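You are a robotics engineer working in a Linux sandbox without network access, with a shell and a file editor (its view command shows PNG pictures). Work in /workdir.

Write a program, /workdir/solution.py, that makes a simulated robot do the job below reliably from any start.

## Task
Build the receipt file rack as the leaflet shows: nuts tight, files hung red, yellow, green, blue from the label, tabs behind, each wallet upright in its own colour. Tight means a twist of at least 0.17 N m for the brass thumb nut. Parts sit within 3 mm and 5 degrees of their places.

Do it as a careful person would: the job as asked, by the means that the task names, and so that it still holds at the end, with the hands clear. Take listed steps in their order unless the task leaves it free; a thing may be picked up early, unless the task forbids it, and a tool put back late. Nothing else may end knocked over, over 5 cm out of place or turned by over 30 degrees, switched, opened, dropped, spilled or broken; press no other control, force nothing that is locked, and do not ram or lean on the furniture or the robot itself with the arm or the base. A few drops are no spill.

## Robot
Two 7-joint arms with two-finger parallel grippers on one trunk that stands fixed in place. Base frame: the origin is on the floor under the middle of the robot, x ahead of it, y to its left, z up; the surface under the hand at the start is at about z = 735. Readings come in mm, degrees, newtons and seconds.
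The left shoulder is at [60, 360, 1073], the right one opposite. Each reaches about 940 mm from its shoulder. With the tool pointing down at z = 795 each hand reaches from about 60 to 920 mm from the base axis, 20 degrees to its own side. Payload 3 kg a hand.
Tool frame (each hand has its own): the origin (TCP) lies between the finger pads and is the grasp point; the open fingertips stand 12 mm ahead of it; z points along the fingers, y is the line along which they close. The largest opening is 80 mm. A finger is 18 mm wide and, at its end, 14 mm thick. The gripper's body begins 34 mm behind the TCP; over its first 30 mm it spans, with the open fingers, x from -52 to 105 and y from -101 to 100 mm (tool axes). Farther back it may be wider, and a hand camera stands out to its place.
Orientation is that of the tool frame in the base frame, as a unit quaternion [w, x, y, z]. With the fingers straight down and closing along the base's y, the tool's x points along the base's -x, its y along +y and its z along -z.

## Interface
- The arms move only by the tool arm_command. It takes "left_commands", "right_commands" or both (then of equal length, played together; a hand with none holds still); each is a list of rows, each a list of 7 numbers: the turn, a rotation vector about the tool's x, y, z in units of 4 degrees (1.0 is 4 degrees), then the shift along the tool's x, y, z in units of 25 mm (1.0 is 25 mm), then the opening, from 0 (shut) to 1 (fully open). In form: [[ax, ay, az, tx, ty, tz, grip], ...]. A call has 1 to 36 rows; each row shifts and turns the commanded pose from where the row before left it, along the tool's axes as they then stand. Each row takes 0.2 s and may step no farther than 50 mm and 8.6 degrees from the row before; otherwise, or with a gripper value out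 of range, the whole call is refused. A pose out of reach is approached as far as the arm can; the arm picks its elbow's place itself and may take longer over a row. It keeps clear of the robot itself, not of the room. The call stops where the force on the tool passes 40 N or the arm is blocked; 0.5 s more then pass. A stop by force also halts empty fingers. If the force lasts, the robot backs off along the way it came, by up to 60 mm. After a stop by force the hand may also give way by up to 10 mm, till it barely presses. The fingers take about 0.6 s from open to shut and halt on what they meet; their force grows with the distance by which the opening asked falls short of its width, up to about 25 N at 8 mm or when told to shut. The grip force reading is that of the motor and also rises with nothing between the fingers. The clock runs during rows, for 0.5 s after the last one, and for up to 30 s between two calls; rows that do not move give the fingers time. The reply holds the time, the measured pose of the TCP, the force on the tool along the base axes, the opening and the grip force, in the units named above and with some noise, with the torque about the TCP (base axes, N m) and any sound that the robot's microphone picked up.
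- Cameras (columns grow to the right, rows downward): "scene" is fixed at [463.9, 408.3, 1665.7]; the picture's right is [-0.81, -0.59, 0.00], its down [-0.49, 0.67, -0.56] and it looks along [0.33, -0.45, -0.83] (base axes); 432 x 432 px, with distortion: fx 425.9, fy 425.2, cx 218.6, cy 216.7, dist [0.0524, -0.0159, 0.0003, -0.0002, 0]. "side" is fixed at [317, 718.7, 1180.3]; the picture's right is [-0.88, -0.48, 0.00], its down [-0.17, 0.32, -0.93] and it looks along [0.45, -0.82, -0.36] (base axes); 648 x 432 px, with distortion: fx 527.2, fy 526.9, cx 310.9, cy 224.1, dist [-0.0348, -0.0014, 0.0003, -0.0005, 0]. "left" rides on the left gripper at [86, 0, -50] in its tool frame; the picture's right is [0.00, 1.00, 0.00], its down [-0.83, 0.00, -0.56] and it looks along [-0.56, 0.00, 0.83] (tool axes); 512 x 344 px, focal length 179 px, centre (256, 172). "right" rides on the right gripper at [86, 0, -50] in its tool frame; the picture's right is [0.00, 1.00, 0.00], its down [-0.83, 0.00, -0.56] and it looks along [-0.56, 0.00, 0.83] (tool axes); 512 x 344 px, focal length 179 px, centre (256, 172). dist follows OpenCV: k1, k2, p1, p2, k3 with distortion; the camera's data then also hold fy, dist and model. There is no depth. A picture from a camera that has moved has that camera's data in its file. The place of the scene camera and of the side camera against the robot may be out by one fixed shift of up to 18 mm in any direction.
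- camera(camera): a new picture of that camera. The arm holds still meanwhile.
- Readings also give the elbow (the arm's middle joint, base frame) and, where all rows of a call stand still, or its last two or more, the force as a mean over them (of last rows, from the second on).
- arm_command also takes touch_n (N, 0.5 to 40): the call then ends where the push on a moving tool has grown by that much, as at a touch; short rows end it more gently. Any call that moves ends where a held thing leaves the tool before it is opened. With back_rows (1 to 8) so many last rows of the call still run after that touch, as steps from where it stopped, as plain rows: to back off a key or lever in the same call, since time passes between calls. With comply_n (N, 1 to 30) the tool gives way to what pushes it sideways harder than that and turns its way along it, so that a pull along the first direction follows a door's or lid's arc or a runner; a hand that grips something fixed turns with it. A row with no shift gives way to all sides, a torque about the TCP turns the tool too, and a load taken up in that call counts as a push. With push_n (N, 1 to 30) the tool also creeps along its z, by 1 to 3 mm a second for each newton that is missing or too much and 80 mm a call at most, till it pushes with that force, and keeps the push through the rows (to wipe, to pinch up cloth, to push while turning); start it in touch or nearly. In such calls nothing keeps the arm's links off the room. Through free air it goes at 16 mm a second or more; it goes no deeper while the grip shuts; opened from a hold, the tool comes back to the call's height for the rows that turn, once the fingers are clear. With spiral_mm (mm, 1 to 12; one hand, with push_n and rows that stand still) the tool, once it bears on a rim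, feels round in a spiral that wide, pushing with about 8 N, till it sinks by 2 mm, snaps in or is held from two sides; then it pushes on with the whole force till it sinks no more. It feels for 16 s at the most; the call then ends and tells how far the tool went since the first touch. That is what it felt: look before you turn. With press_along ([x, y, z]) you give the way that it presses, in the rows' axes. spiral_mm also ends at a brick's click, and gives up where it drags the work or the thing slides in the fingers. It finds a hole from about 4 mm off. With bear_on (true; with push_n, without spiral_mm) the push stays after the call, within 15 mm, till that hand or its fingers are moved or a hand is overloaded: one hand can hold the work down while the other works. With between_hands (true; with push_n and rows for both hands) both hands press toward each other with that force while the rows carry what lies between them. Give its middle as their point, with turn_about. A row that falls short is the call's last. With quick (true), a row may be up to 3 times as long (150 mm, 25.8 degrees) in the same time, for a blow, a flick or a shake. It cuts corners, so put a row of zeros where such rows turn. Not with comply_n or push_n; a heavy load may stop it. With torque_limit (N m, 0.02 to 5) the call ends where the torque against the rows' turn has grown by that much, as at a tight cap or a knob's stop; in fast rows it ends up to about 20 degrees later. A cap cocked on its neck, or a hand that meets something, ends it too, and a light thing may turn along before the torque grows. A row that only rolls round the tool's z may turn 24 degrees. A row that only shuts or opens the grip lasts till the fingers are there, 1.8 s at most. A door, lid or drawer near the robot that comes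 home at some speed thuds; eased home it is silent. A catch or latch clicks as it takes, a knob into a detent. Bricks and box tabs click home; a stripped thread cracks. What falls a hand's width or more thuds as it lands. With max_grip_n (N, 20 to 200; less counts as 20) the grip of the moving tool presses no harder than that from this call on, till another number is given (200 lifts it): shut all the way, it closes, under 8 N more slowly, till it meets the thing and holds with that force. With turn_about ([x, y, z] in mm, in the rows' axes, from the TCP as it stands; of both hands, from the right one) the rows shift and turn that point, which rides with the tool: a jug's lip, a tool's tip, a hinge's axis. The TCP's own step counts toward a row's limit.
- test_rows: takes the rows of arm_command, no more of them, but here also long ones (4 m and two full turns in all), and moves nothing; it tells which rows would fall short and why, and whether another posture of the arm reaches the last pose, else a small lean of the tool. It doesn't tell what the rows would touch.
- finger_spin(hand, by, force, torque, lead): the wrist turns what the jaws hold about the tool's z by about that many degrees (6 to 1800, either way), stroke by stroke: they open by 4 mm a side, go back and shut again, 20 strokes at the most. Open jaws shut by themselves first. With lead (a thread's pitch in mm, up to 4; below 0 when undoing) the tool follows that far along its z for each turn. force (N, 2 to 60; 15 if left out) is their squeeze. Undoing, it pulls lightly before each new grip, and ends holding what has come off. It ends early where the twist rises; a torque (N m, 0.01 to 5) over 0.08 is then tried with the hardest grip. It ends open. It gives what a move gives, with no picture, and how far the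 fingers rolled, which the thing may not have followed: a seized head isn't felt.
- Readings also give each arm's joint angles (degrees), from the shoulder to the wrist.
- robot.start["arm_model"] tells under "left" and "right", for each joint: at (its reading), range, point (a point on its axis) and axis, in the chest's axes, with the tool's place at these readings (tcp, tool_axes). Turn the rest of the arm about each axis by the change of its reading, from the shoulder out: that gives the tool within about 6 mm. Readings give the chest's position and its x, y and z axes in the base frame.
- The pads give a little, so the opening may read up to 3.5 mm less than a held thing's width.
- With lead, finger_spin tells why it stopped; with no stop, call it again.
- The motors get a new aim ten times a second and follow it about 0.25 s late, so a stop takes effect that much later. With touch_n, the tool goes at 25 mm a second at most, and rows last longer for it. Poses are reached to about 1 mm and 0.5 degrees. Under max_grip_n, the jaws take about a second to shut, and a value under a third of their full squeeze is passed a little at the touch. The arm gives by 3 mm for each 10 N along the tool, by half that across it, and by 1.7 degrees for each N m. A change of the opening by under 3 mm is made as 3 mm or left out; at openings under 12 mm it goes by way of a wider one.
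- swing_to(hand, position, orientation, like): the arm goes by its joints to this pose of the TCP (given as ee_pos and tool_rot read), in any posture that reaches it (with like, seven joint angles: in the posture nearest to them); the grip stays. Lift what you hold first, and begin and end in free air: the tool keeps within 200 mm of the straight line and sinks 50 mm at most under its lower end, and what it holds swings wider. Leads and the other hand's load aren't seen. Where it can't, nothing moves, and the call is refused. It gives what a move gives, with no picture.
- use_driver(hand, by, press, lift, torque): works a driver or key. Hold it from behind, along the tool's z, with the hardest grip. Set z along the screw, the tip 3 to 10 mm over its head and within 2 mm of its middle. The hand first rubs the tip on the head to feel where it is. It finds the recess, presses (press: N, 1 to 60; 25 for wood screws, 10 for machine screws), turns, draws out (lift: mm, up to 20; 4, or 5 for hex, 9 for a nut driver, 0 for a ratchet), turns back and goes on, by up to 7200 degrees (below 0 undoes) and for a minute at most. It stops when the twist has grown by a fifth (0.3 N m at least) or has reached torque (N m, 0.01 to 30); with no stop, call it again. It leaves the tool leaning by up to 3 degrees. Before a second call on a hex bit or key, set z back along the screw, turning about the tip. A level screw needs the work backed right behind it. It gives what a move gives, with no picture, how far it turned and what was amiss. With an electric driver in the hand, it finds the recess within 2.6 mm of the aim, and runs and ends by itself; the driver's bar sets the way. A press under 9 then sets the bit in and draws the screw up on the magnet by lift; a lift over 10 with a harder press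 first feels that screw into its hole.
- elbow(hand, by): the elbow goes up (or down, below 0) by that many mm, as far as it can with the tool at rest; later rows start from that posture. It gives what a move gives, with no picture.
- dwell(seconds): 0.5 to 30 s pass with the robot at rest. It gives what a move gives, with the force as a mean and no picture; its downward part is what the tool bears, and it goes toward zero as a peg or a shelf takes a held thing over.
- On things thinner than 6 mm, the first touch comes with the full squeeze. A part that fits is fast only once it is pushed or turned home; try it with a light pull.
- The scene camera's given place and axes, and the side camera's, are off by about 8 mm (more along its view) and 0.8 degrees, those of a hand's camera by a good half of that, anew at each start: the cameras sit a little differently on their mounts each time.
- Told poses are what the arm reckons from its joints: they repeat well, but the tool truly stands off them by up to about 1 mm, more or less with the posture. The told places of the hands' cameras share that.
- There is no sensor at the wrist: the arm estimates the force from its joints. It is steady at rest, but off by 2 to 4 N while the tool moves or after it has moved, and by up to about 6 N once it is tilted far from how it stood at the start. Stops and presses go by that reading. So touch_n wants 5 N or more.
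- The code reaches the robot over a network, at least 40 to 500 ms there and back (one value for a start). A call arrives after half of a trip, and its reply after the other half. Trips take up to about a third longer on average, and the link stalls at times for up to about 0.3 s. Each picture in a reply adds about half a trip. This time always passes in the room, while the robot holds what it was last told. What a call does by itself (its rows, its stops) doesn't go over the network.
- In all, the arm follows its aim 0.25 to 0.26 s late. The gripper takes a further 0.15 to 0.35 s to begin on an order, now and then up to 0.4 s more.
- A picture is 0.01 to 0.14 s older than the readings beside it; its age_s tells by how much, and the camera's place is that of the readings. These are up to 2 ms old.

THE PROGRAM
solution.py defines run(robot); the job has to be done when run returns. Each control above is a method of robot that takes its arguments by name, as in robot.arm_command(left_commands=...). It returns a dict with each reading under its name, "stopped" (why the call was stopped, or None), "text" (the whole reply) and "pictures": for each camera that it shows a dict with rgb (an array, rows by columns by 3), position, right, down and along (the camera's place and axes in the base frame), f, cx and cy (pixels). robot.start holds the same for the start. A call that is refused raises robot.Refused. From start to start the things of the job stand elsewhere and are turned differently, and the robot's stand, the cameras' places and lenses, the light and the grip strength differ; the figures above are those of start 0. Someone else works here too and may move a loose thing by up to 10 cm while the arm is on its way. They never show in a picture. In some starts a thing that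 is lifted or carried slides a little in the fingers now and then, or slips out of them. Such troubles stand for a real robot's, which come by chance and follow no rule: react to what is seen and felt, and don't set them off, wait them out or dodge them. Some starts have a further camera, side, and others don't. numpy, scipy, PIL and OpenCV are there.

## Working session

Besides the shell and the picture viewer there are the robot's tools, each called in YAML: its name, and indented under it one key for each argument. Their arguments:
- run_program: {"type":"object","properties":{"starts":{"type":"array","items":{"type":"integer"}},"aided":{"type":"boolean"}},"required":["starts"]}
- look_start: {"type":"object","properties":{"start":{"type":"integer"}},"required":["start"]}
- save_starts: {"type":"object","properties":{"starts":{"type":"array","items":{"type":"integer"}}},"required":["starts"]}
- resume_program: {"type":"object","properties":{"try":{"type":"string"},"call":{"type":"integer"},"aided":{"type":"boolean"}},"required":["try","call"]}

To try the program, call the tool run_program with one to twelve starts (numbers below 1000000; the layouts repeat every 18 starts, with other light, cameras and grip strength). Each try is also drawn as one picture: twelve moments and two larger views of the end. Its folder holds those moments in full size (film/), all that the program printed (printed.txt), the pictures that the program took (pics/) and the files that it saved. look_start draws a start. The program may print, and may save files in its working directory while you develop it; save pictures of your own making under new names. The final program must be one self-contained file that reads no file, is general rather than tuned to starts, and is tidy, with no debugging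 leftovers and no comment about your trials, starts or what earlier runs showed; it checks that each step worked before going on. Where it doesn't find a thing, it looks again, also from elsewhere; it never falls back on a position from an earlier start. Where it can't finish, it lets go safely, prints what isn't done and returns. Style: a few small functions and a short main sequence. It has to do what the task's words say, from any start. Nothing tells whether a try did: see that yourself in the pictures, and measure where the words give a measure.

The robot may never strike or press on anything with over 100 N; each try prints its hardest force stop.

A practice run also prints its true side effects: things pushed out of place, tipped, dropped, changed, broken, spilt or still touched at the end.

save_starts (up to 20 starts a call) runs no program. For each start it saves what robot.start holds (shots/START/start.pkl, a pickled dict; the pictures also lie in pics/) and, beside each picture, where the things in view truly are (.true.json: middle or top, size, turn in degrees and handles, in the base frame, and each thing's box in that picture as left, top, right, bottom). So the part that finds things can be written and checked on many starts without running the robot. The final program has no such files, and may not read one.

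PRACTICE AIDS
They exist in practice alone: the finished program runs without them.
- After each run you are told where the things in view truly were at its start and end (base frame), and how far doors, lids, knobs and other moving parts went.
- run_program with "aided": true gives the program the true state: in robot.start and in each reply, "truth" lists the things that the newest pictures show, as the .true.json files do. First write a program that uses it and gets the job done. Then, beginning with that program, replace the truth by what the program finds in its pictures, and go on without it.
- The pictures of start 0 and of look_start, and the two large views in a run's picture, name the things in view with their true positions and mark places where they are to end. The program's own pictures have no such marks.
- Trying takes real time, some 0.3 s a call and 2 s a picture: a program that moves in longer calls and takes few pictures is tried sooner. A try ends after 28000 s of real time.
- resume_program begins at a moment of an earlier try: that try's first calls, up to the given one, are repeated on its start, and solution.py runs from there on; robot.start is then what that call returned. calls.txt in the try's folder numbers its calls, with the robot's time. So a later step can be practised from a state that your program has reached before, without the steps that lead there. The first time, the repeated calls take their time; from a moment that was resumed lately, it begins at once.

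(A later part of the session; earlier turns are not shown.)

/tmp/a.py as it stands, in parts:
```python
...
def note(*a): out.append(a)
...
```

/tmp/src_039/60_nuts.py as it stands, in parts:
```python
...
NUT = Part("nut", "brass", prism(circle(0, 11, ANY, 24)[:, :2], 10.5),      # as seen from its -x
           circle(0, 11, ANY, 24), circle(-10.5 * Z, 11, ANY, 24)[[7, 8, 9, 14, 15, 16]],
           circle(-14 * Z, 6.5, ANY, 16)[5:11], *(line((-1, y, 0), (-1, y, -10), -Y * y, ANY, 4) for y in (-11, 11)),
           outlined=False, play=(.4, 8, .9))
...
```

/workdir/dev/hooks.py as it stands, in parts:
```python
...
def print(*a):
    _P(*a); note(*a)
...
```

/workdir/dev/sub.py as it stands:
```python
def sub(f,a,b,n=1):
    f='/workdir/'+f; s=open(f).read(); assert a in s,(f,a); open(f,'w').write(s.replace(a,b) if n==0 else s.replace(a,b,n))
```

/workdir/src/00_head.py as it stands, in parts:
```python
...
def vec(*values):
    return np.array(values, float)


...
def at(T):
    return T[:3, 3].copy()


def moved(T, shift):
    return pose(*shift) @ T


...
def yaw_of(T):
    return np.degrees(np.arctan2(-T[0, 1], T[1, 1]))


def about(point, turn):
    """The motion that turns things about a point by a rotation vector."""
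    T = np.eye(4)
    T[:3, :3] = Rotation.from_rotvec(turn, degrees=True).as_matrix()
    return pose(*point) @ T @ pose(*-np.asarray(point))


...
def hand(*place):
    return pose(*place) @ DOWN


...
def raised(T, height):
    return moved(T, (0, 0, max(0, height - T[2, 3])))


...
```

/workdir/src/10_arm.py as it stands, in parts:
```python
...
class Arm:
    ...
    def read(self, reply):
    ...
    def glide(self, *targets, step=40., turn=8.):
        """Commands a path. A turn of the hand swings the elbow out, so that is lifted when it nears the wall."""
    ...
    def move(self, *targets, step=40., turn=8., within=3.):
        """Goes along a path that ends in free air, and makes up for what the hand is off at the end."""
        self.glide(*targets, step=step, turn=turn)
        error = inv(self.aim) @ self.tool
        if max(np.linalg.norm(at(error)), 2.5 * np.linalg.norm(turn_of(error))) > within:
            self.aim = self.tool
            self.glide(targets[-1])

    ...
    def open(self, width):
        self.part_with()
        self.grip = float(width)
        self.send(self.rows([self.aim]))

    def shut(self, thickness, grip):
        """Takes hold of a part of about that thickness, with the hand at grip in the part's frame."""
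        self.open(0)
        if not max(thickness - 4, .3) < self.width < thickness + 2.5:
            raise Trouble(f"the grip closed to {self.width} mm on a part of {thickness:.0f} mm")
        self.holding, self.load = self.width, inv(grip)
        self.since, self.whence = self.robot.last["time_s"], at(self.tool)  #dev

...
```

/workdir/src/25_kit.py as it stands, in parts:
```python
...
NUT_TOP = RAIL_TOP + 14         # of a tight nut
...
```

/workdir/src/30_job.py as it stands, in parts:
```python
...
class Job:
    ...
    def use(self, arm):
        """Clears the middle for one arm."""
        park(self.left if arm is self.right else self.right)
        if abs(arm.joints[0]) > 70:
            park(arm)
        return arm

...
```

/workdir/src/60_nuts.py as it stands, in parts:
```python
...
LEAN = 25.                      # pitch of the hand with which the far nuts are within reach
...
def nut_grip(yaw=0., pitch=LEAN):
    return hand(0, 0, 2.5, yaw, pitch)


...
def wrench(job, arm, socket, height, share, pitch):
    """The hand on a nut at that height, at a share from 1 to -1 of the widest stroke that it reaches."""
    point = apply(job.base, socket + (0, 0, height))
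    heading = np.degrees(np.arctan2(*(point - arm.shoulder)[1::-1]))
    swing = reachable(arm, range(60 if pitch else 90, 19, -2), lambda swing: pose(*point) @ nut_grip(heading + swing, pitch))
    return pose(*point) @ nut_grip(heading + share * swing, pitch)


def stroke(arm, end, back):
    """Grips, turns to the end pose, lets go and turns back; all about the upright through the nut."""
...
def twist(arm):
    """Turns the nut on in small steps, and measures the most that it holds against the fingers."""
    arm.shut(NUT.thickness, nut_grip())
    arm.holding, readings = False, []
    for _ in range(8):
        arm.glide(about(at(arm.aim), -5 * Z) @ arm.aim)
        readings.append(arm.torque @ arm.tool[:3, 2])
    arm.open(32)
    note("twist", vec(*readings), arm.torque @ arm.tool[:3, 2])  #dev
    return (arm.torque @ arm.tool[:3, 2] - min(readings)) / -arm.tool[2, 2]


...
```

```bash
cd /workdir; cat src/70_files.py src/80_wallets.py src/90_main.py
```

```text
# ---------------------------------------------------------------- files

def hung(x):
    return pose(x, 0, FILE_TOP, -90)


def find_in_row(job, arm):
    """Has a close look at the file or wallet that is next."""
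    stand = pose(*at(job.loose)) @ hand(-60, 0, 70, 0, 15)
    arm.move(raised(arm.aim, 1000), raised(stand, 1000))
    return seek(arm, job.part, job.loose, [(30, 3), (30, 3), FIX, (21, 3), FIX], stand)


def file_grip(part):
    """A file is pinched by its rear wall; the foremost one, which will have no room behind it, by its front wall."""
    return hand(-15, -14 if part is FILES["red"] else 14, -8, 0, 10)


def take_file(job, arm):
    arm.grip = 13.
    T, grip = find_in_row(job, arm), file_grip(job.part)
    arm.move(raised(T @ grip, arm.aim[2, 3]))
    grasp(job, arm, T, grip, 43, 2)
    arm.glide(moved(arm.aim, (0, 0, 15)), step=8)
    arm.glide(moved(arm.aim, (0, 0, 188)), step=25)


def over(job, arm, seat, height):
    """The tool pose that holds a part above its seat; its top leans toward the robot if the reach asks for that."""
    T = job.base @ moved(seat, (0, 0, height))
    foot = apply(T, job.part.shape[1].mean(0))
    return reachable(arm, [holding_at(arm, about(foot, -lean * Y) @ T) for lean in np.arange(0, 12, .5)])


def rest_file(job, arm, seat):
    arm.move(over(job, arm, seat, 10), within=1)
    arm.feel(over(job, arm, seat, -6), 5, 2)
    note("hang", six(inv(job.base) @ arm.tool @ arm.load))  #dev
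    arm.open(10)
    arm.move(moved(arm.aim, (0, 0, 45)))


def hang_file(job, arm, seat):
    arm.move(over(job, arm, seat, 157), step=25, turn=6)
    sight(job, arm)
    arm.move(over(job, arm, seat, 152), within=1.5)
    if arm.feel(over(job, arm, seat, 80), 5, 5) or arm.feel(over(job, arm, seat, 10), 5, 5):
        raise Trouble("a file does not go in between the rails")
    rest_file(job, arm, seat)


def rehang_file(job, arm, T, seat):
    """Lifts a file that hangs off its place, perhaps with its hooks on top of a rail, and lets it down again."""
    grip, arm.grip = file_grip(job.part), 10.
    arm.move(raised(T @ grip, arm.aim[2, 3]))
    grasp(job, arm, T, grip, 45, 2)
    arm.glide(moved(arm.aim, (0, 0, 10)), step=5)
    rest_file(job, arm, seat)


def see_filed(job, arm, guess):
    """The pose, on the base, of the file or wallet that is about at a guess."""
    arm.move(raised(arm.aim, 975), job.base @ hand(guess[0, 3] - 20, 0, FILE_TOP + 65, 0, 33))
    view = arm.look()
    T, full = search(view, job.part, job.base @ guess, [(4, 2), (16, 2), FIX, (4, 2), FIX])
    edges = job.part.edges(T, view)
    error, share = fit([view], lambda x, _: placed(edges, T @ pose(*x)), (2, 2, .05, 2, 1, .3), (3, 2, 1.5))
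    note("file", view.call, six(inv(job.base) @ T @ pose(*error)), full, share)  #dev
    if full < .6 or share < .4:
        raise Trouble(f"the {job.part.name} does not hang on the rails")
    return inv(job.base) @ T @ pose(*error)


def push_file(job, arm, start, end):
    """Slides a hung file back along the rails with the tips of the open fingers."""
    def touching(x):
        return job.base @ hand(x - 30, 0, FILE_TOP - 1, 0, 30)

    arm.grip = 80.
    arm.move(moved(touching(start - 10), (0, 0, 50)), touching(start - 10), within=1.5)
    arm.feel(touching(end), 8, 4)
    job.loose = job.base @ hung(at(inv(job.base) @ arm.tool)[0] + 30)
    arm.glide(touching(end - 12))


def set_file(job):
    """Hangs the file at the front, where the arm reaches, and pushes it back to its place."""
    arm, place, beyond = job.left, PLACES[job.part.colour], 1.
    front = hung(min(place, -45))
    check_base(job, arm)
    if job.loose[2, 3] < job.base[2, 3] + FILE_TOP - 20:
        take_file(job, arm)
        hang_file(job, arm, front)
    for _ in range(7):
        T = see_filed(job, arm, hung(at(inv(job.base) @ job.loose)[0]))
        if T[0, 3] < -35 and max(abs(T[1, 3]), T[0, 3] - place) > 2:
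            rehang_file(job, arm, job.base @ T, front)
        elif T[0, 3] < place - 1.3:
            push_file(job, arm, T[0, 3], place + beyond)
            beyond += 1
        else:
            return T
    raise Trouble(f"the {job.part.name} does not slide to its place")


# ---------------------------------------------------------------- wallets

WALLET_GRIP = hand(-65, 0, -12, 0, 35)
CREEP = 1.3         # a wallet that is held at one end settles that far toward it


def take_wallet(job, arm):
    arm.grip = 28.
    T = find_in_row(job, arm)
    arm.move(raised(T @ WALLET_GRIP, arm.aim[2, 3]))
    grasp(job, arm, T, WALLET_GRIP, 37)
    arm.glide(moved(arm.aim, (0, 0, 20)), step=8)
    arm.glide(moved(arm.aim, (0, 0, 195)), step=25)


def file_wallet(job, arm, seat, clear):
    """Lowers the held wallet into its file, till the fingertips are just above a height."""
    start = over(job, arm, seat, 165)
    arm.move(moved(start, (-40, -50, 0)), start, step=25, turn=6)
    sight(job, arm)
    arm.move(over(job, arm, seat, 150), within=1.5)
    end = max(0, job.base[2, 3] + clear + 16.5 - over(job, arm, seat, 0)[2, 3])
    for height in np.linspace(150, end, 5)[1:]:
        if arm.feel(over(job, arm, seat, height), 5, 5):
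            raise Trouble("a wallet does not go into its file")
    arm.move(arm.aim, within=.8)
    note("wallet", six(inv(job.base @ seat) @ arm.tool @ arm.load))  #dev
    arm.open(18)
    arm.move(moved(arm.aim, (0, 0, 45)))


def is_filed(job, arm, seat):
    """Whether the wallet's top edge shows above its file."""
    arm.move(raised(arm.aim, 985), job.base @ hand(seat[0, 3] - 20, 0, FILE_TOP + 75, 0, 33))
    view = arm.look()
    like = view.likeness(job.part.colour)
    shown = max(view.pick(like, apply(job.base @ seat, grid((75, 5), FIX, FIX) + y * Y)).mean() for y in (-3, 0, 3))
    note("filed", view.call, shown)  #dev
    return shown > .55


def set_wallet(job):
    arm, colour = job.use(job.right), job.part.colour
    place = next(T for part, T in job.fitted if part is FILES[colour])
    seat = pose(place[0, 3], place[1, 3] / 2, WALLET_TOP, 90)
    if job.loose is job.origin or not is_filed(job, arm, seat):
        take_wallet(job, arm)
        file_wallet(job, arm, moved(seat, CREEP * Y), FILE_TOP + 22 * (colour == "blue"))
        if not is_filed(job, arm, seat):
            raise Trouble(f"the {job.part.name} does not stand in its file")
    return seat


# ---------------------------------------------------------------- the job

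def steps(job):
    """The leaflet's steps: what each is called, the part that it fits, its function and that one's arguments."""
    return [("checking the left camera", None, calibrate, job.left),
            ("checking the right camera", None, calibrate, job.right),
            ("drawing the base forward", None, draw_base),
            ("finding the parts", None, take_stock),
            ("the weight", WEIGHT, set_weight),
            ("the far left post", POST, set_post, FAR_LEFT),
            ("the near left post", POST, set_post, NEAR_LEFT),
            ("the near right post", POST, set_post, NEAR_RIGHT),
            ("the far right post", POST, set_post, FAR_RIGHT),
            ("the right rail", RAIL, set_rail, job.right),
            ("the left rail", RAIL, set_rail, job.left),
            ("the far left nut", NUT, set_nut, FAR_LEFT),
            ("the near left nut", NUT, set_nut, NEAR_LEFT),
            ("the far right nut", NUT, set_nut, FAR_RIGHT),
            ("the near right nut", NUT, set_nut, NEAR_RIGHT),
            *((f"the {part.name}", part, set_file) for part in FILES.values()),
            *((f"the {part.name}", part, set_wallet) for part in WALLETS.values())]


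def issue(job, part):
    """Takes the next part of a kind off the stock; the weight and the nuts lie loose before the rows."""
    kept = [index for index, (other, _) in enumerate(job.stock) if other is part]
    if kept:
        return job.stock.pop(kept[0])[1]
    return job.kit @ (pose(-150, -330, 8) if part is WEIGHT else pose(-170, 290, -8))


def attempt(job, name, part, step, *arguments):
    """Does a step, several times over if need be, and tells whether it worked."""
    job.part = part
    job.origin = job.loose = None if part is None else issue(job, part)
    for turn, aside in enumerate((0, 0, 0, -160, 0, 160, 0, -380, 0)):
        try:
            if turn:
                free_hands(job)
            if turn and part is not None:
                recover(job, aside * Y)
            seat = step(job, *arguments)
            job.fitted += [(part, seat)] * (part is not None)
            return True
        except (Trouble, job.robot.Refused) as trouble:
            print(f"{name}: {trouble}")
            report(job)  #dev
    return False


def withdraw(job):
    for _ in range(4):
        try:
            return free_hands(job)
        except (Trouble, job.robot.Refused) as trouble:
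            print(f"taking the hands away: {trouble}")


def run(robot):
    job = Job(robot)
    todo = steps(job)
    while todo and attempt(job, *todo[0]):
        todo.pop(0)
    withdraw(job)
    print("Not done: " + ", ".join(step[0] for step in todo) if todo else "The rack is built.")
```

```bash
cd /workdir; cat src/85_strays.py; cat dev/hooks.py dev/dv.py
```

```text
# ---------------------------------------------------------------- finding a part that has slipped

FLIPS = [pose(), pose(yaw=180), pose(pitch=180), pose(roll=180)]
FLATS = [*FILES.values(), *WALLETS.values()]

# Turns about its middle that leave a part as good as it was.
TURNS = {WEIGHT: FLIPS, RAIL: FLIPS, **dict.fromkeys((POST, NUT), [pose(yaw=yaw) for yaw in range(0, 360, 15)]),
         **dict.fromkeys(FILES.values(), FLIPS[:1]), **dict.fromkeys(WALLETS.values(), FLIPS[:2])}

# What tells a part's top from its bottom: the stud, the collar, the tab and the label.
BOSSES = {POST: prism(circle(0, 3, ANY, 8)[:, :2], 13) + 13 * Z,
          NUT: prism(circle(0, 6.5, ANY, 12)[:, :2], 3.5) - 10.5 * Z,
          **{FILES[colour]: box(44.5, 2, 22) + (1.31 * place, 14, 22) for colour, place in PLACES.items()},
          **dict.fromkeys(WALLETS.values(), box(53, 11, 12) - 5 * Z)}
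POST_FACE = Part("post", "bright metal", box(1, 12, 152))       # a fallen post's other faces only mirror the ground


def look_from(job, arm, ideal, things):
    """A view from the free place that is nearest to an ideal one."""
    for shift in sorted(grid((200, 25), (100, 25), (100, 25)) + (-200, 0, 100), key=np.linalg.norm):
        for stand in (hand(*ideal + shift, 0, pitch) for pitch in (0, 15)):
            way = fits(job, arm, stand, 80, things, 12) and route(job, arm, arm.aim, stand, 80, things)
            if way:
                arm.move(*way, stand)
                return arm.look()
    raise Trouble("no place is free to look from")


def survey(job, point, rise, *more):
    """Three views of a point from about that high above it, with known parts of a like colour masked."""
    arm, things = job.use(job.left if point[1] > job.kit[1, 3] else job.right), np.array([*obstacles(job), *more])
    arm.grip = 80.
    views = [look_from(job, arm, point + vec(-back, aside, 0) * (20 + rise / 4) + (20, 0, rise), things)
             for back, aside in ((0, -1), (1.2, 0), (0, 1))]
    alike = (job.part.colour, "yellow") if job.part is NUT else (job.part.colour,)
    for view in views:
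        view.blocks = [(part.bulk, T) for part, T in job.others() if part.colour in alike]
        view.blocks += [(LEAFLET, job.kit), (TABLE_FRONT, job.kit), (LABEL, job.base)] * ("metal" in alike)
    return views


def match(views, part, guess, radius):
    """The pose within a radius of a guess at which a part best explains the views, and whether it does so well."""
    rng, shape, size = np.random.default_rng(0), part.shape - at(part.middle), np.ptp(part.shape, axis=(0, 1))
    likes, sharps = [view.likeness(part.colour) for view in views], [view.sharpness() for view in views]
    centre, lever = guess @ part.middle, np.sqrt(size @ size - size ** 2)[::-1] / 115
    spots = (*at(centre)[:2], MAT + 90) + grid((radius, radius / 50), (radius, radius / 50), (96, 4))
    chance = np.prod([view.pick(like, spots) for view, like in zip(views, likes)], 0).astype(float) ** 2 + 1e-12
    T = np.tile(centre, (40000, 1, 1))
    T[1:, :3, 3] = rng.choice(spots, len(T) - 1, p=chance / chance.sum())
    T[10000:, :3, :3] = Rotation.random(len(T) - 10000, rng).as_matrix()
    for step in np.geomspace(min(12, size.max() / 8), .7, 16):
        full, plain = np.mean([fill(view, like, shape, T, max(2, step), 3) for view, like in zip(views, likes)], 0)
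        edged = np.mean([np.subtract(*fill(view, sharp, shape, T, 0, 3)) for view, sharp in zip(views, sharps)], 0)
        corners = spread(T, shape.reshape(-1, 3))
        beyond = np.maximum((500, -2000, MAT - 12) - corners, corners - (950, 2000, 1100)).clip(0).max((1, 2))
        order = np.argsort(beyond / 20 + .4 * np.abs(T[:, 2, :3]).sum(1) - full - plain - 2 * full * edged
                           + np.linalg.norm(T[:, :2, 3] - at(centre)[:2], axis=1) / 1000)
        kept, plain = T[order[:max(10, int(step * 20))]], plain[order[0]]
        noise = 2 * step * rng.standard_normal((1500, 6)) * rng.random((1500, 6)) ** 2 / np.r_[1, 1, 1, lever]
        T = np.concatenate([kept, rng.choice(kept, len(noise)) @ poses(noise)])
    T, edges = kept[0], [outline(shape, kept[0], view) for view in views]
    x, share = fit(views, lambda x, view: placed(edges[views.index(view)], T @ pose(*x)),
                   np.r_[2, 2, 2, np.minimum(2 / lever, 2)], (3, 2, 1.5))
    note("match", part.name, [view.call for view in views], six(T @ pose(*x)), full[order[0]], plain, share)  #dev
    return T @ pose(*x) @ inv(part.middle), plain > .4 and share > .45


def middle_of(job):
    return at(job.loose @ job.part.middle)


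def variants(part, T, turns):
    return [T @ part.middle @ turn @ inv(part.middle) for turn in turns]


def face_up(T):
    """The pose of a fallen post, rolled about its length till its x points up."""
    return T @ pose(yaw=np.degrees(np.arctan2(T[2, 1], T[2, 0])))


def hunt(job, aside):
    """Finds the part in work, however it lies, about where it was last or aside from there."""
    def unlikely(T):
        moves = np.linalg.norm((apply(T, part.shape[1]) - apply(job.loose, part.shape[1]))[:, :2], axis=1).mean()
        if part not in BOSSES:
            return moves
        if part is NUT and abs(T[2, 2]) > .9:
            return np.abs(obstacles(job)[..., 2].max((1, 2)) - apply(T, (0, 0, -7))[2] + 7).min()
        return moves - 2000 * np.mean([support(view, outline(BOSSES[part], T, view), T[None]) for view in views[:3]])

    part, views = job.part, survey(job, vec(*middle_of(job)[:2], MAT + 30) + aside, 250)
    T, found = match(views, part, moved(job.loose, aside), 200)
    if found and part in (POST, NUT):
        views = survey(job, at(T @ part.middle), 70, apply(T, part.bulk)) + views
        if part is POST and abs(T[2, 2]) < .65:
            T, found = match(views, POST_FACE, face_up(T) @ pose(6), 50)
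            T = face_up(T) @ pose(-6)
        else:
            T, found = match(views, part, T, 25)
    if found:
        note("flips", vec(*map(unlikely, variants(part, T, FLIPS))))  #dev
        T = min(variants(part, T, FLIPS), key=unlikely)
        job.loose = min(variants(part, T, TURNS[part]), key=lambda T: angle(T, job.origin))
        note("hunted", part.name, six(job.loose), tilt_of(job.loose))  #dev
    return found


# ---------------------------------------------------------------- putting a part that has slipped to rights

BENCH = pose(-188, -270, -22)       # a free place on the mat

# Where a part may be pinched.
HANDLES = {WEIGHT: [(x, 0, -6) for x in (0, -25, 25)], RAIL: [(x, 0, 0) for x in range(-60, 61, 30)],
           POST: [(0, 0, z) for z in range(-12, -150, -32)], NUT: [(0, 0, 0), (0, 0, -5)],
           **dict.fromkeys(FILES.values(), [(x, 0, -5) for x in (-80, -42, 0, 42, 80)]),
           **dict.fromkeys(WALLETS.values(), [(-37, 0, -8), (0, 0, 0), (37, 0, -8)]
                           + [(x, 0, z) for x in (-74, 74) for z in (-8, -40, -70, -128)])}


def resting(part, place, *turn):
    """The pose of a part that is turned in some way and rests with its middle above a place."""
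    T = pose(0, 0, 0, *turn) @ inv(part.middle)
    return place @ moved(T, (0, 0, -apply(T, part.bulk)[..., 2].min()))


def homes(job):
    """Groups of poses for the part in work: first those from which it can be taken on, then the stages before."""
    part, front = job.part, job.kit @ pose(-185, 0, -14)
    if part is WEIGHT:
        return [[resting(part, job.kit @ BENCH @ pose(23))]]
    if part is RAIL:
        return [[resting(part, front @ pose(-5), 90)]]
    if part is POST:
        return [[resting(part, place, yaw, 90) for yaw in (90, -90)] for place in (job.kit @ BENCH, job.base @ pose(-55))]
    if part is NUT:
        return [[resting(part, job.kit @ HANDOVER @ pose(z=-14), 0, pitch) for pitch in {tilt, -tilt}]
                for tilt in (0, 25, 38, 112, 180)]
    side, pitches = (1, [(0,)]) if part in FILES.values() else (-1, [(0,), (90, -90)])
    return [[resting(part, place, yaw, pitch) for yaw in (-70, 70) for pitch in group]
            for group in pitches for place in (job.kit @ pose(-185, 270 * side, -22), front)]


def ready(job):
    """Whether the usual steps can go on from where the part in work is."""
    part, T, things, (x, y, z) = job.part, job.loose, obstacles(job), at(inv(job.kit) @ job.loose)
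    if tilt_of(T) > (12 if part is NUT else 4):
        return False
    if part is WEIGHT:
        return abs(z - 8) < 3 and x < -80 and y < -150 or distance(T, job.base @ pose(*POCKET + (0, 0, 14))) < 3
    if part is POST:
        return any(fits(job, arm, T @ POST_GRIP, 40, things) for arm in (job.left, job.right))
    if part is RAIL:
        return abs(z + 8) < 3 and abs(y) < 25 and abs(abs(yaw_of(T)) - 90) < 10
    if part is NUT:
        return x < -140 and y > -30 and len(free_turns(job, job.left, T)) > 1 or z > NUT_TOP - 4
    if abs(y) < 20 and z > FILE_TOP - 4:
        return True
    return (fits(job, job.left, T @ file_grip(part), 13, things, -3) if part in FILES.values()
            else fits(job, job.right, T @ WALLET_GRIP, 28, things, -3))


def put_down(arm, way, end):
    arm.move(way[0], raised(way[1], end[2, 3] + 45), moved(end, (0, 0, 45)), step=25, turn=6)
    arm.feel(moved(end, (0, 0, -8)), 5, 2)
    arm.open(arm.width + 14)
    arm.glide(arm.aim @ pose(z=-35))


def put_back(job, arm):
    """Gets rid of the held part: at a home if there is a way, and else on what lies below."""
    stands = [resting(POST, place, yaw) for place in (job.kit @ BENCH, job.base @ pose(-40)) for yaw in (0, -90, 90)]
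    for home in stands if job.part is POST else sum(homes(job), []):
        end = holding_at(arm, home)
        way = route(job, arm, arm.aim, end, round(arm.width), obstacles(job), arm.load)
        if way and arm.follows(*way, end):
            return put_down(arm, way, end)
    try:
        arm.feel(moved(arm.aim, (0, 0, MAT - arm.aim[2, 3])))
    finally:
        arm.open(arm.width + 14)


def grips(job, group):
    """The ways to put the part at one of some homes, easiest first: the home, the part's pose and the hand's in it."""
    part, choices = job.part, []
    most, step, backs = ((120, 76), 15, (0, 4)) if part in FLATS else ((46, 46), 5, (0, 4, 8, 12))
    leans = [pose(0, 0, 0, yaw, pitch) for yaw in (0, 180) for pitch in range(-180, 180, step)]
    for home, lean in ((home, lean) for home in group for lean in leans if tilt_of(home @ lean) < most[1]):
        for T in (T for T in variants(part, job.loose, TURNS[part]) if tilt_of(T @ lean) < most[0]):
            cost = sum(tilt_of(end) + (yaw_of(end) / 20) ** 2 for end in (T @ lean, home @ lean)) + 90 * abs(T[2, 1])
            choices += [(cost + np.linalg.norm(handle - at(part.middle)) / 6 + 2 * back, home, T,
                         moved(lean, handle) @ DOWN @ pose(z=-back)) for handle in HANDLES[part] for back in backs]
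    return [choice[1:] for choice in sorted(choices, key=lambda choice: choice[0])]


def pinch(job, arm, way, T, grip):
    """Comes along the fingers to a part that lies anyhow, and takes hold."""
    arm.grip = job.part.thickness + 12
    arm.move(*way, T @ grip @ pose(z=-35), within=1.5)
    if arm.feel(T @ grip, 6, 3) and distance(arm.aim, T @ grip) > 3:
        raise Trouble(f"the fingers came down on the {job.part.name}")
    arm.shut(job.part.thickness, inv(T) @ arm.aim)


def solid(part, T, margin=0):
    return apply(T, swollen(part.shape if part in FLATS else part.bulk, margin))


def room_for(job, arm, T, grip, things):
    """Whether the open hand has room to come along the fingers to a grip."""
    things = np.array([*things, solid(job.part, T)])
    return all(fits(job, arm, T @ grip @ pose(z=z), job.part.thickness + 12, things) for z in (0, -18, -35))


def transfer(job):
    """Takes the part as it lies and puts it down at the first home to which one grip leads; tells whether any did."""
    part, things, opening = job.part, obstacles(job), job.part.thickness + 12
    for group in homes(job):
        if any(distance(T, home) < 30 and angle(T, home) < 28 and (part is not NUT or tilt_of(home) > 45)
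               for T in variants(part, job.loose, TURNS[part]) for home in group):
            break
        for home, T, grip in grips(job, group):
            for arm in (job.right, job.left):
                start, end = T @ grip, home @ grip
                if not (fits(job, arm, end, opening, things) and room_for(job, arm, T, grip, things)):
                    continue
                carry = route(job, arm, start, end, opening, things, inv(grip))
                way = carry and route(job, arm, arm.aim, start @ pose(z=-35), opening, np.array([*things, solid(part, T)]))
                if way and arm.follows(*way, start, *carry, end):
                    note("transfer", arm.name, six(start @ DOWN), six(end @ DOWN), at(grip), carry[0][2, 3])  #dev
                    pinch(job, arm, way, T, grip)
                    put_down(arm, carry, holding_at(arm, home))
                    return True
    return False


def slideways(job, things):
    """The shifts by which the part can be slid, best first.

    A file or wallet that lies flat has to stand out over the table's edge; anything else needs room for a grip.
    """
    def cost(shift):
        if part in FLATS and tilt_of(job.loose) > 60:
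            return np.hypot(3 * (x + shift[0] - front), abs(y + shift[1]) - 250)
        room = sum(any(room_for(job, arm, moved(T, shift), grip, things) for arm in (job.left, job.right))
                   for _, T, grip in choices[::len(choices) // 120 + 1])
        return np.abs(shift) @ (.4, .8, 0) + (-100 * min(room + 3, 9) if room else x + shift[0])

    part, shifts, (x, y, _) = job.part, [], apply(inv(job.kit), middle_of(job))
    body, front = solid(part, job.loose, -2), -222 if part in FLATS else -190
    underside = body[..., 2].max() - np.ptp(part.shape, axis=(0, 1)).min() + 5
    fences = np.array([thing for thing in things if thing[..., 2].max() > underside and not collide(body, thing)])
    for way in (pose(yaw=yaw)[:3, 0] for yaw in range(0, 360, 15)):
        for shift in np.outer(range(15, 330, 12), way):
            if collide(body + shift, fences) or x + shift[0] < front or abs(y + shift[1]) > max(400, abs(y) + 1):
                break
            shifts.append(shift)
    choices = [choice for group in homes(job)[:2 if part in FLATS else None] for choice in grips(job, group)]
    return sorted(shifts, key=cost)


def touches(job):
    """Poses in which the shut fingertips touch the part's upper face, the handiest first."""
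    T, half = job.loose @ job.part.middle, np.ptp(job.part.shape, axis=(0, 1)) / 2
    up = np.eye(3)[np.argmax(np.abs(T[2, :3]))]
    spots = np.unique(grid(*3 * [(1, .5)]) * np.abs(half - 16) * (1 - up), axis=0) + up * half * np.sign(T[2, :3])
    tools = [hand(*point, *turn) @ pose(z=-12.5) for point in apply(T, spots)
             for turn in grid((90, 45), (20, 20), (20, 20))]
    return sorted(tools, key=lambda tool: tilt_of(tool @ DOWN) + abs(yaw_of(tool)) / 10
                  + np.linalg.norm(at(tool) - at(T) - .3 * half.max() * X) / 2)


def slide(job):
    """Slides the part under the shut fingertips to where it is easier to take. The hand comes in from there."""
    things = obstacles(job)
    everything = np.array([*things, solid(job.part, job.loose)])
    starts = [(arm, tool) for tool in touches(job) for arm in (job.right, job.left)
              if fits(job, arm, moved(tool, (0, 0, 8)), 0, things, 4)]
    for shift in slideways(job, things) if starts else ():
        for arm, tool in starts[::len(starts) // 60 + 1]:
            low, high = ([moved(tool, along + rise * Z) for along in (shift, 0)] for rise in (8, 28))
            way = (low[0][0, 3] > job.kit[0, 3] - 205 and passable(job, arm, *low, 0, things, 4)
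                   and passable(job, arm, *high, 0, everything, 3) and route(job, arm, arm.aim, high[0], 0, everything))
            if way and arm.follows(*way, *high, tool, low[0]):
                note("slide", arm.name, six(tool @ DOWN), shift)  #dev
                arm.grip = 0.
                arm.move(*way, *high, step=25, within=1.5)
                arm.feel(moved(tool, (0, 0, -12)), 5, 2)
                arm.press(arm.aim, 7)
                job.loose = moved(job.loose, shift)
                arm.press(moved(arm.aim, shift), 7)
                return arm.glide(high[0])
    raise Trouble(f"the {job.part.name} lies where the hands cannot get at it")


def on_bench(job):
    """Whether the post lies across the mat, with room for the hand at its top."""
    x, y, z = apply(inv(job.kit @ BENCH), middle_of(job))
    return -24 < x < 9 and abs(y) < 70 and z < 10 and abs(job.loose[1, 2]) > .99


def erect_post(job, arm):
    """Takes the lying post near its top with the hand leaning one way, and stands it up by leaning the other way."""
    T, grip = face_up(job.loose) @ pose(yaw=180), hand(0, 0, -22, 0, 60) @ pose(z=-11.5)
    pinch(job, arm, [raised(T @ grip, 1000)], T, grip)
    end = holding_at(arm, resting(POST, job.kit @ BENCH @ pose(0, 30), -90))
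    put_down(arm, (raised(arm.aim, MAT + 175), raised(end, MAT + 175)), end)


def free_hands(job):
    """Lets go of what is held and takes both hands away."""
    for arm in (job.left, job.right):
        arm.aim = arm.tool
        if arm.holding:
            put_back(job, arm)
        arm.open(min(80, arm.width + 8))
        park(arm)


def recover(job, aside):
    """Finds the part in work and makes it ready for the usual steps."""
    for _ in range(8):
        found = hunt(job, aside)
        if ready(job) and (found or not aside.any()):
            job.loose = pose(*at(job.loose), yaw_of(job.loose))
            return
        if not found:
            raise Trouble(f"the {job.part.name} is nowhere in sight")
        for arm in (job.left, job.right):
            park(arm)
        if job.part is POST and on_bench(job):
            erect_post(job, job.right)
        elif not transfer(job):
            slide(job)
        aside = 0 * aside
    raise Trouble(f"the {job.part.name} cannot be put to rights")



# ---- dev hooks
import traceback, time as _time
RESUME=None; AT=None; FIRST=None; LAST=None; VERBOSE=False; STOPLEN=60
def experiment(job): pass
def before(job,i,step): pass
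CALLS=[0]; _LOG=open('log.txt','w'); _P=print; _ELB=open('elbow.txt','w')
def note(*a):
    _P(f'[{CALLS[0]}]',*[np.round(x,2) if isinstance(x,(float,np.floating,np.ndarray)) else x for x in a],file=_LOG,flush=True)
def print(*a):
    _P(*a); note(*a)
class Counted:
    def __init__(s,r): s._r=r; s.start=r.start; s.Refused=r.Refused; s.last=r.start; s.truth={}
    def __getattr__(s,n):
        f=getattr(s._r,n)
        def g(**k):
            CALLS[0]+=1
            s.last=f(**k); return s.last
        return g
_send=Arm.send; DROP=[None,'']
def _logged(self,rows,**o):
    aim=self.aim
    if DROP[0] is not None and self.holding and not o and (DROP[1] in self.job.part.name):
        k=int(DROP[0]); DROP[0]-=len(rows)
        if k<len(rows) and k<34:
            DROP[0]=None; note('INJECT',self.job.part.name,k,len(rows))
            cut=[list(r) for r in rows[:k+3]]; cut+=[[0]*7 for _ in range(k+3-len(cut))]
            for r in cut[k:k+2]: r[6]=min(1,(self.holding+10)/80)
            self.robot.arm_command(**{self.name+'_commands':cut}); rows=[[0]*7]+rows[k+3:]
            try: _send(self,rows[:1])
            except Trouble: self.aim=self.tool; raise
        else: DROP[0]=max(0,DROP[0])
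    try: return _send(self,rows,**o)
    finally:
        r=self.robot.last
        print_=_P; print_(CALLS[0],self.name[0],six(self.tool@DOWN).round(0),'elbow',np.round(r[self.name+'_elbow']),'j',np.round(r[self.name+'_joint angles']),file=_ELB,flush=True)
        if VERBOSE or o or r['stopped']:
            note(' ',self.name[0],len(rows),' '.join(f'{k}={v}' for k,v in o.items() if k!='press_along'),'at',at(self.tool),'err',at(self.tool)-at(aim),turn_of(self.tool@inv(aim)).round(1),'f',self.force,'t',self.torque,'w',self.width,(r['stopped'] or '').replace('the force on the tool changed by as much as was asked','TOUCH').replace('stopped in ','')[:STOPLEN])
        extra=[l for l in r['text'].split('\n') if l.strip() and not l.startswith(('time_s','left_','right_','chest','left joints','right joints','stops so far','hardest press')) and l[:40] not in (r['stopped'] or '')]
        if extra: note('   TEXT',' | '.join(extra)[:400])
Arm.send=_logged
_look=Arm.look
def _kept(self,*a,**k):
    v=_look(self,*a,**k); v.call=CALLS[0]
    d=dict(v.__dict__); d['rgb']=d['rgb'].astype(np.float16)
    pickle.dump(dict(view=d,truth=self.robot.last.get('truth')),open(f'v{CALLS[0]}.pkl','wb'))
    return v
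Arm.look=_kept
def report(job):
    note('  where',' <- '.join(f'{f.name}:{f.lineno}' for f in traceback.extract_tb(sys.exc_info()[2])[::-1][:7]))
    try:
        for a in (job.left,job.right): note('REPORT',a.name,six(a.tool@DOWN).round(0),a.holding)
        r=job.robot.camera(camera='scene'); cv2.imwrite(f'scene{CALLS[0]}.png',r['pictures']['scene']['rgb'][...,::-1])
        pickle.dump(r.get('truth'),open(f'truth{CALLS[0]}.pkl','wb'))
        if job.part is not None: note('TRUTH',[(t['centre'],t['yaw'],t['tilt']) for t in r.get('truth') or [] if all(w in t['name'] for w in job.part.name.split())])
    except Exception as e: note('report failed',repr(e))
def save(job,name):
    job.right.send(job.right.rows([job.right.aim]))
    st=dict(calls=CALLS[0],job={k:v for k,v in job.__dict__.items() if k not in('robot','left','right')},
            arms={h:{k:v for k,v in getattr(job,h).__dict__.items() if k not in('robot','job','view')} for h in('left','right')})
    _pk(open(f'ck_{name}.pkl','wb')).dump(st); note('== checkpoint',name,'call',CALLS[0],'t',job.robot.last['time_s'])
def run(robot):
    robot=Counted(robot)
    if RESUME:
        st=_upk(open('/workdir/runs/'+RESUME+'.pkl','rb')).load(); CALLS[0]=st['calls']
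        job=Job.__new__(Job); job.__dict__.update(st['job']); job.robot=robot
        for h in('left','right'):
            a=Arm.__new__(Arm); a.__dict__.update(st['arms'][h]); a.robot=robot; a.job=job; a.joints=robot.start[h+'_joint angles']; setattr(job,h,a)
        if AT:
            CALLS[0]=AT
            for a in (job.left,job.right): a.read(robot.start); a.aim=a.tool; a.grip=a.width; a.holding=False
    else: job=Job(robot)
    try:
        S=steps(job)
        if FIRST!='-':
            for i in range(FIRST or 0,len(S) if LAST is None else LAST+1):
                before(job,i,S[i])
                if i>18 and not any(p is FILES[S[i][1].colour] for p,_ in job.fitted): continue
                if not attempt(job,*S[i]):
                    print('NOT DONE',S[i][0])
                    if i<15: break
                    withdraw(job); job.stock.append((job.part,job.loose))
                save(job,str(i))
            if LAST is None: withdraw(job)
        experiment(job)
    except Exception as e:
        note(' <- '.join(f'{f.name}:{f.lineno}' for f in traceback.extract_tb(e.__traceback__)[::-1][:6])); print('FAILED',repr(e)); report(job)
    save(job,'end')
# dev helpers (appended after the src files)
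import pickle, os, sys, glob
np.set_printoptions(precision=2,suppress=True,linewidth=200)
def load_view(f,mount=np.zeros(6)):
    d=pickle.load(open(f,'rb'))
    if 'view' in d:
        v=View.__new__(View); v.__dict__.update(d['view']); v.rgb=v.rgb.astype(np.float32); v.blocks=[]; return v
    T=np.eye(4); T[:3,:3]=d['R']; T[:3,3]=d['p']
    return View(d['pic'],mount,np.ones(3),T,80.)
def draw(v,E=None,s=3,box=None,gain=1.3,E2=None):
    im=cv2.resize(np.clip(v.rgb[...,::-1]*gain,0,255).astype(np.uint8),None,fx=s,fy=s,interpolation=cv2.INTER_CUBIC)
    for F,col in ((E,(0,255,255)),(E2,(255,0,255))):
        if F is None: continue
        u=v.project(F[:,:3]); ok=v.shows(F[:,:3])
        for p,o in zip(u,ok):
            if np.abs(p).max()<2000: cv2.circle(im,tuple(int(round(c*16)) for c in (p+.5)*s-.5),16,col if o else (0,0,255),-1,cv2.LINE_AA,4)
    if box is not None:
        u=v.project(E[:,:3])
        lo=(np.clip(u.min(0)-box,0,None).astype(int)*s).astype(int); hi=((u.max(0)+box).astype(int)*s).astype(int)
        im=im[lo[1]:hi[1],lo[0]:hi[0]]
    return np.ascontiguousarray(im[::-1,::-1])
def sheet(ims,out='/workdir/v/a.png',cols=2,scale=1):
    ims=[cv2.resize(i,None,fx=scale,fy=scale,interpolation=cv2.INTER_AREA if scale<1 else cv2.INTER_CUBIC) for i in ims if i.size]
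    h=max(i.shape[0] for i in ims); w=max(i.shape[1] for i in ims)
    W=np.zeros((h*((len(ims)+cols-1)//cols),w*min(cols,len(ims)),3),np.uint8)
    for i,im in enumerate(ims): W[h*(i//cols):h*(i//cols)+im.shape[0],w*(i%cols):w*(i%cols)+im.shape[1]]=im
    cv2.imwrite(out,W)
def six(T):
    a=Rotation.from_matrix(T[:3,:3]).as_euler('ZYX',degrees=True)
    return np.r_[at(T),a[0],-a[1],a[2]]
def note(*a): print(*[np.round(x,2) if isinstance(x,(float,np.floating,np.ndarray)) else x for x in a])
def V(run,n): return load_view(sorted(glob.glob(f'/workdir/runs/{run}*'))[-1]+f'/v{n}.pkl')
class _pk(pickle.Pickler):
    def persistent_id(s,o): return o.name if isinstance(o,Part) else None
class _upk(pickle.Unpickler):
    def persistent_load(s,n):
        L=[p for g in list(globals().values()) for p in (g.values() if isinstance(g,dict) else g if isinstance(g,list) else [g]) if isinstance(p,Part)]
        return [p for p in L if p.name==n][0]
def CK(run,n): return _upk(open(sorted(glob.glob(f'/workdir/runs/{run}*'))[-1]+f'/ck_{n}.pkl','rb')).load()
```

```bash
cd /workdir; cat > /tmp/e1.py <<'EOF'
exec(open('/workdir/dev/sub.py').read())
sub('src/60_nuts.py','''    """Turns the nut on in small steps, and measures the most that it holds against the fingers."""
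    arm.shut(NUT.thickness, nut_grip())
    arm.holding, readings = False, []
    for _ in range(8):
        arm.glide(about(at(arm.aim), -5 * Z) @ arm.aim)
        readings.append(arm.torque @ arm.tool[:3, 2])
    arm.open(32)
    note("twist", vec(*readings), arm.torque @ arm.tool[:3, 2])  #dev
    return (arm.torque @ arm.tool[:3, 2] - min(readings)) / -arm.tool[2, 2]
''','''    """Turns the nut on a little, and measures the twist that is still on the resting fingers till they open."""
    arm.shut(NUT.thickness, nut_grip())
    arm.holding = False
    arm.glide(about(at(arm.aim), -20 * Z) @ arm.aim)
    gripping = arm.torque[2]
    arm.open(32)
    note("twist", gripping - arm.torque[2])  #dev
    return gripping - arm.torque[2]
''')
EOF
python3 /tmp/e1.py
cat > dev/cfg.py <<'EOF'
RESUME='062_start103/ck_14'; FIRST='-'
def experiment(job):
    for socket in (NEAR_RIGHT, FAR_RIGHT, FAR_LEFT):
        arm = job.left if socket[1] > 0 else job.right
        job.part=NUT; pitch = LEAN if socket[0] > 0 else 0
        arm.grip=32.
        job.use(arm).move(raised(arm.aim, 980), wrench(job, arm, socket, NUT_TOP + 50, 0, LEAN))
        hold=lambda s: wrench(job, arm, socket, NUT_TOP, s, pitch)
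        arm.move(hold(1), within=1.5)
        sw=yaw_of(hold(1))-yaw_of(hold(-1)); n=int(sw//20)
        print('socket',socket,'swing',sw)
        r=[twist(arm) for _ in range(n)]; print('tight',np.round(r,2))
        arm.move(hold(-1), within=1.5)
        for _ in range(2): stroke(arm,hold(1),hold(-1))
        for k in range(4):
            arm.move(hold(1), within=1.5)
            r=[twist(arm) for _ in range(n)]; print('again',np.round(r,2))
        arm.move(moved(arm.aim, (0, 0, 30)), hand(*at(arm.aim) + (-60, 0, 60), 0, 15))
EOF
dev/build.sh dev
```

```text
1929 solution.py
```

resume_program:
  try: "062_start103"
  call: 684

```text
start 103: the program ran to its end; ended at 1933 s after 347 calls; force stops 0; side effects: none; picture: runs/066_start103/film.png
truly, at the start (base frame, mm): granite weight middle [615.0, -300.0, 759.0], turned -134.0 degrees; square post middle [720.0, -218.0, 826.0], turned -90.0 degrees; square post middle [775.0, -218.0, 826.0], turned -90.0 degrees; square post middle [830.0, -218.0, 826.0], turned -90.0 degrees; square post middle [885.0, -218.0, 826.0], turned -90.0 degrees; file rail middle [610.0, -36.0, 755.0], turned -90.0 degrees; file rail middle [657.0, -36.0, 755.0], turned -90.0 degrees; red receipt file middle [795.0, 237.0, 817.0], turned 0.0 degrees; red paper wallet middle [810.0, -333.0, 812.0], turned 0.0 degrees; yellow receipt file middle [795.0, 369.0, 817.0], turned 0.0 degrees; yellow paper wallet middle [810.0, -437.0, 812.0], turned 0.0 degrees; green receipt file middle [795.0, 171.0, 817.0], turned 0.0 degrees; green paper wallet middle [810.0, -281.0, 812.0], turned 0.0 degrees; blue receipt file middle [795.0, 303.0, 817.0], turned 0.0 degrees; blue paper wallet middle [810.0,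 -385.0, 812.0], turned 0.0 degrees; brass thumb nut middle [630.0, 329.0, 751.0], turned -90.0 degrees
truly, at the end (base frame, mm): granite weight middle [802.0, -39.0, 765.0], turned -90.0 degrees; square post middle [855.0, 67.0, 832.0], turned -93.0 degrees; square post middle [690.0, 67.0, 832.0], turned -92.0 degrees; square post middle [691.0, -145.0, 832.0], turned -92.0 degrees; square post middle [855.0, -145.0, 832.0], turned -92.0 degrees; file rail middle [772.0, -145.0, 905.0], turned -179.0 degrees; file rail middle [773.0, 68.0, 905.0], turned 1.0 degrees; red receipt file middle [795.0, 237.0, 817.0], turned 0.0 degrees; red paper wallet middle [810.0, -333.0, 812.0], turned 0.0 degrees; yellow receipt file middle [795.0, 369.0, 817.0], turned 0.0 degrees; yellow paper wallet middle [810.0, -437.0, 812.0], turned 0.0 degrees; green receipt file middle [795.0, 171.0, 817.0], turned 0.0 degrees; green paper wallet middle [810.0, -281.0, 812.0], turned 0.0 degrees; blue receipt file middle [795.0, 303.0, 817.0], turned 0.0 degrees; blue paper wallet middle [810.0, -385.0, 812.0], turned 0.0 degrees; brass thumb nut middle [691.0, -145.0, 915.0], turned -35.0 degrees
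socket [ -82. -106.    0.] swing 180.0
tight [ 0.05  0.02 -0.02  0.09  0.06  0.06  0.13  0.01  0.03]
again [0.04 0.   0.01 0.   0.02 0.   0.02 0.03 0.01]
again [-0.01  0.    0.01  0.05  0.    0.02  0.1   0.12 -0.01]
again [ 0.11  0.35 -0.03  0.02  0.16 -0.02  0.07  0.22  0.01]
again [ 0.05  0.15 -0.05  0.11  0.13 -0.06  0.07  0.07  0.01]
socket [  82. -106.    0.] swing 120.00000000000001
tight [ 0.12 -0.1   0.18  0.07 -0.04  0.07]
again [ 0.18 -0.06  0.07  0.14 -0.07  0.09]
again [ 0.12 -0.11  0.06  0.11 -0.02  0.04]
again [ 0.16 -0.04  0.06  0.11 -0.05  0.06]
again [ 0.1   0.01 -0.03  0.24 -0.01  0.15]
socket [ 82. 106.   0.] swing 108.00000000000001
tight [-0.01  0.07  0.15  0.05  0.01]
again [ 0.01  0.02 -0.07  0.01  0.  ]
again [ 0.04  0.    0.16 -0.07 -0.01]
again [ 0.02 -0.01  0.26  0.1   0.05]
again [ 0.02  0.26  0.2   0.03 -0.13]
```

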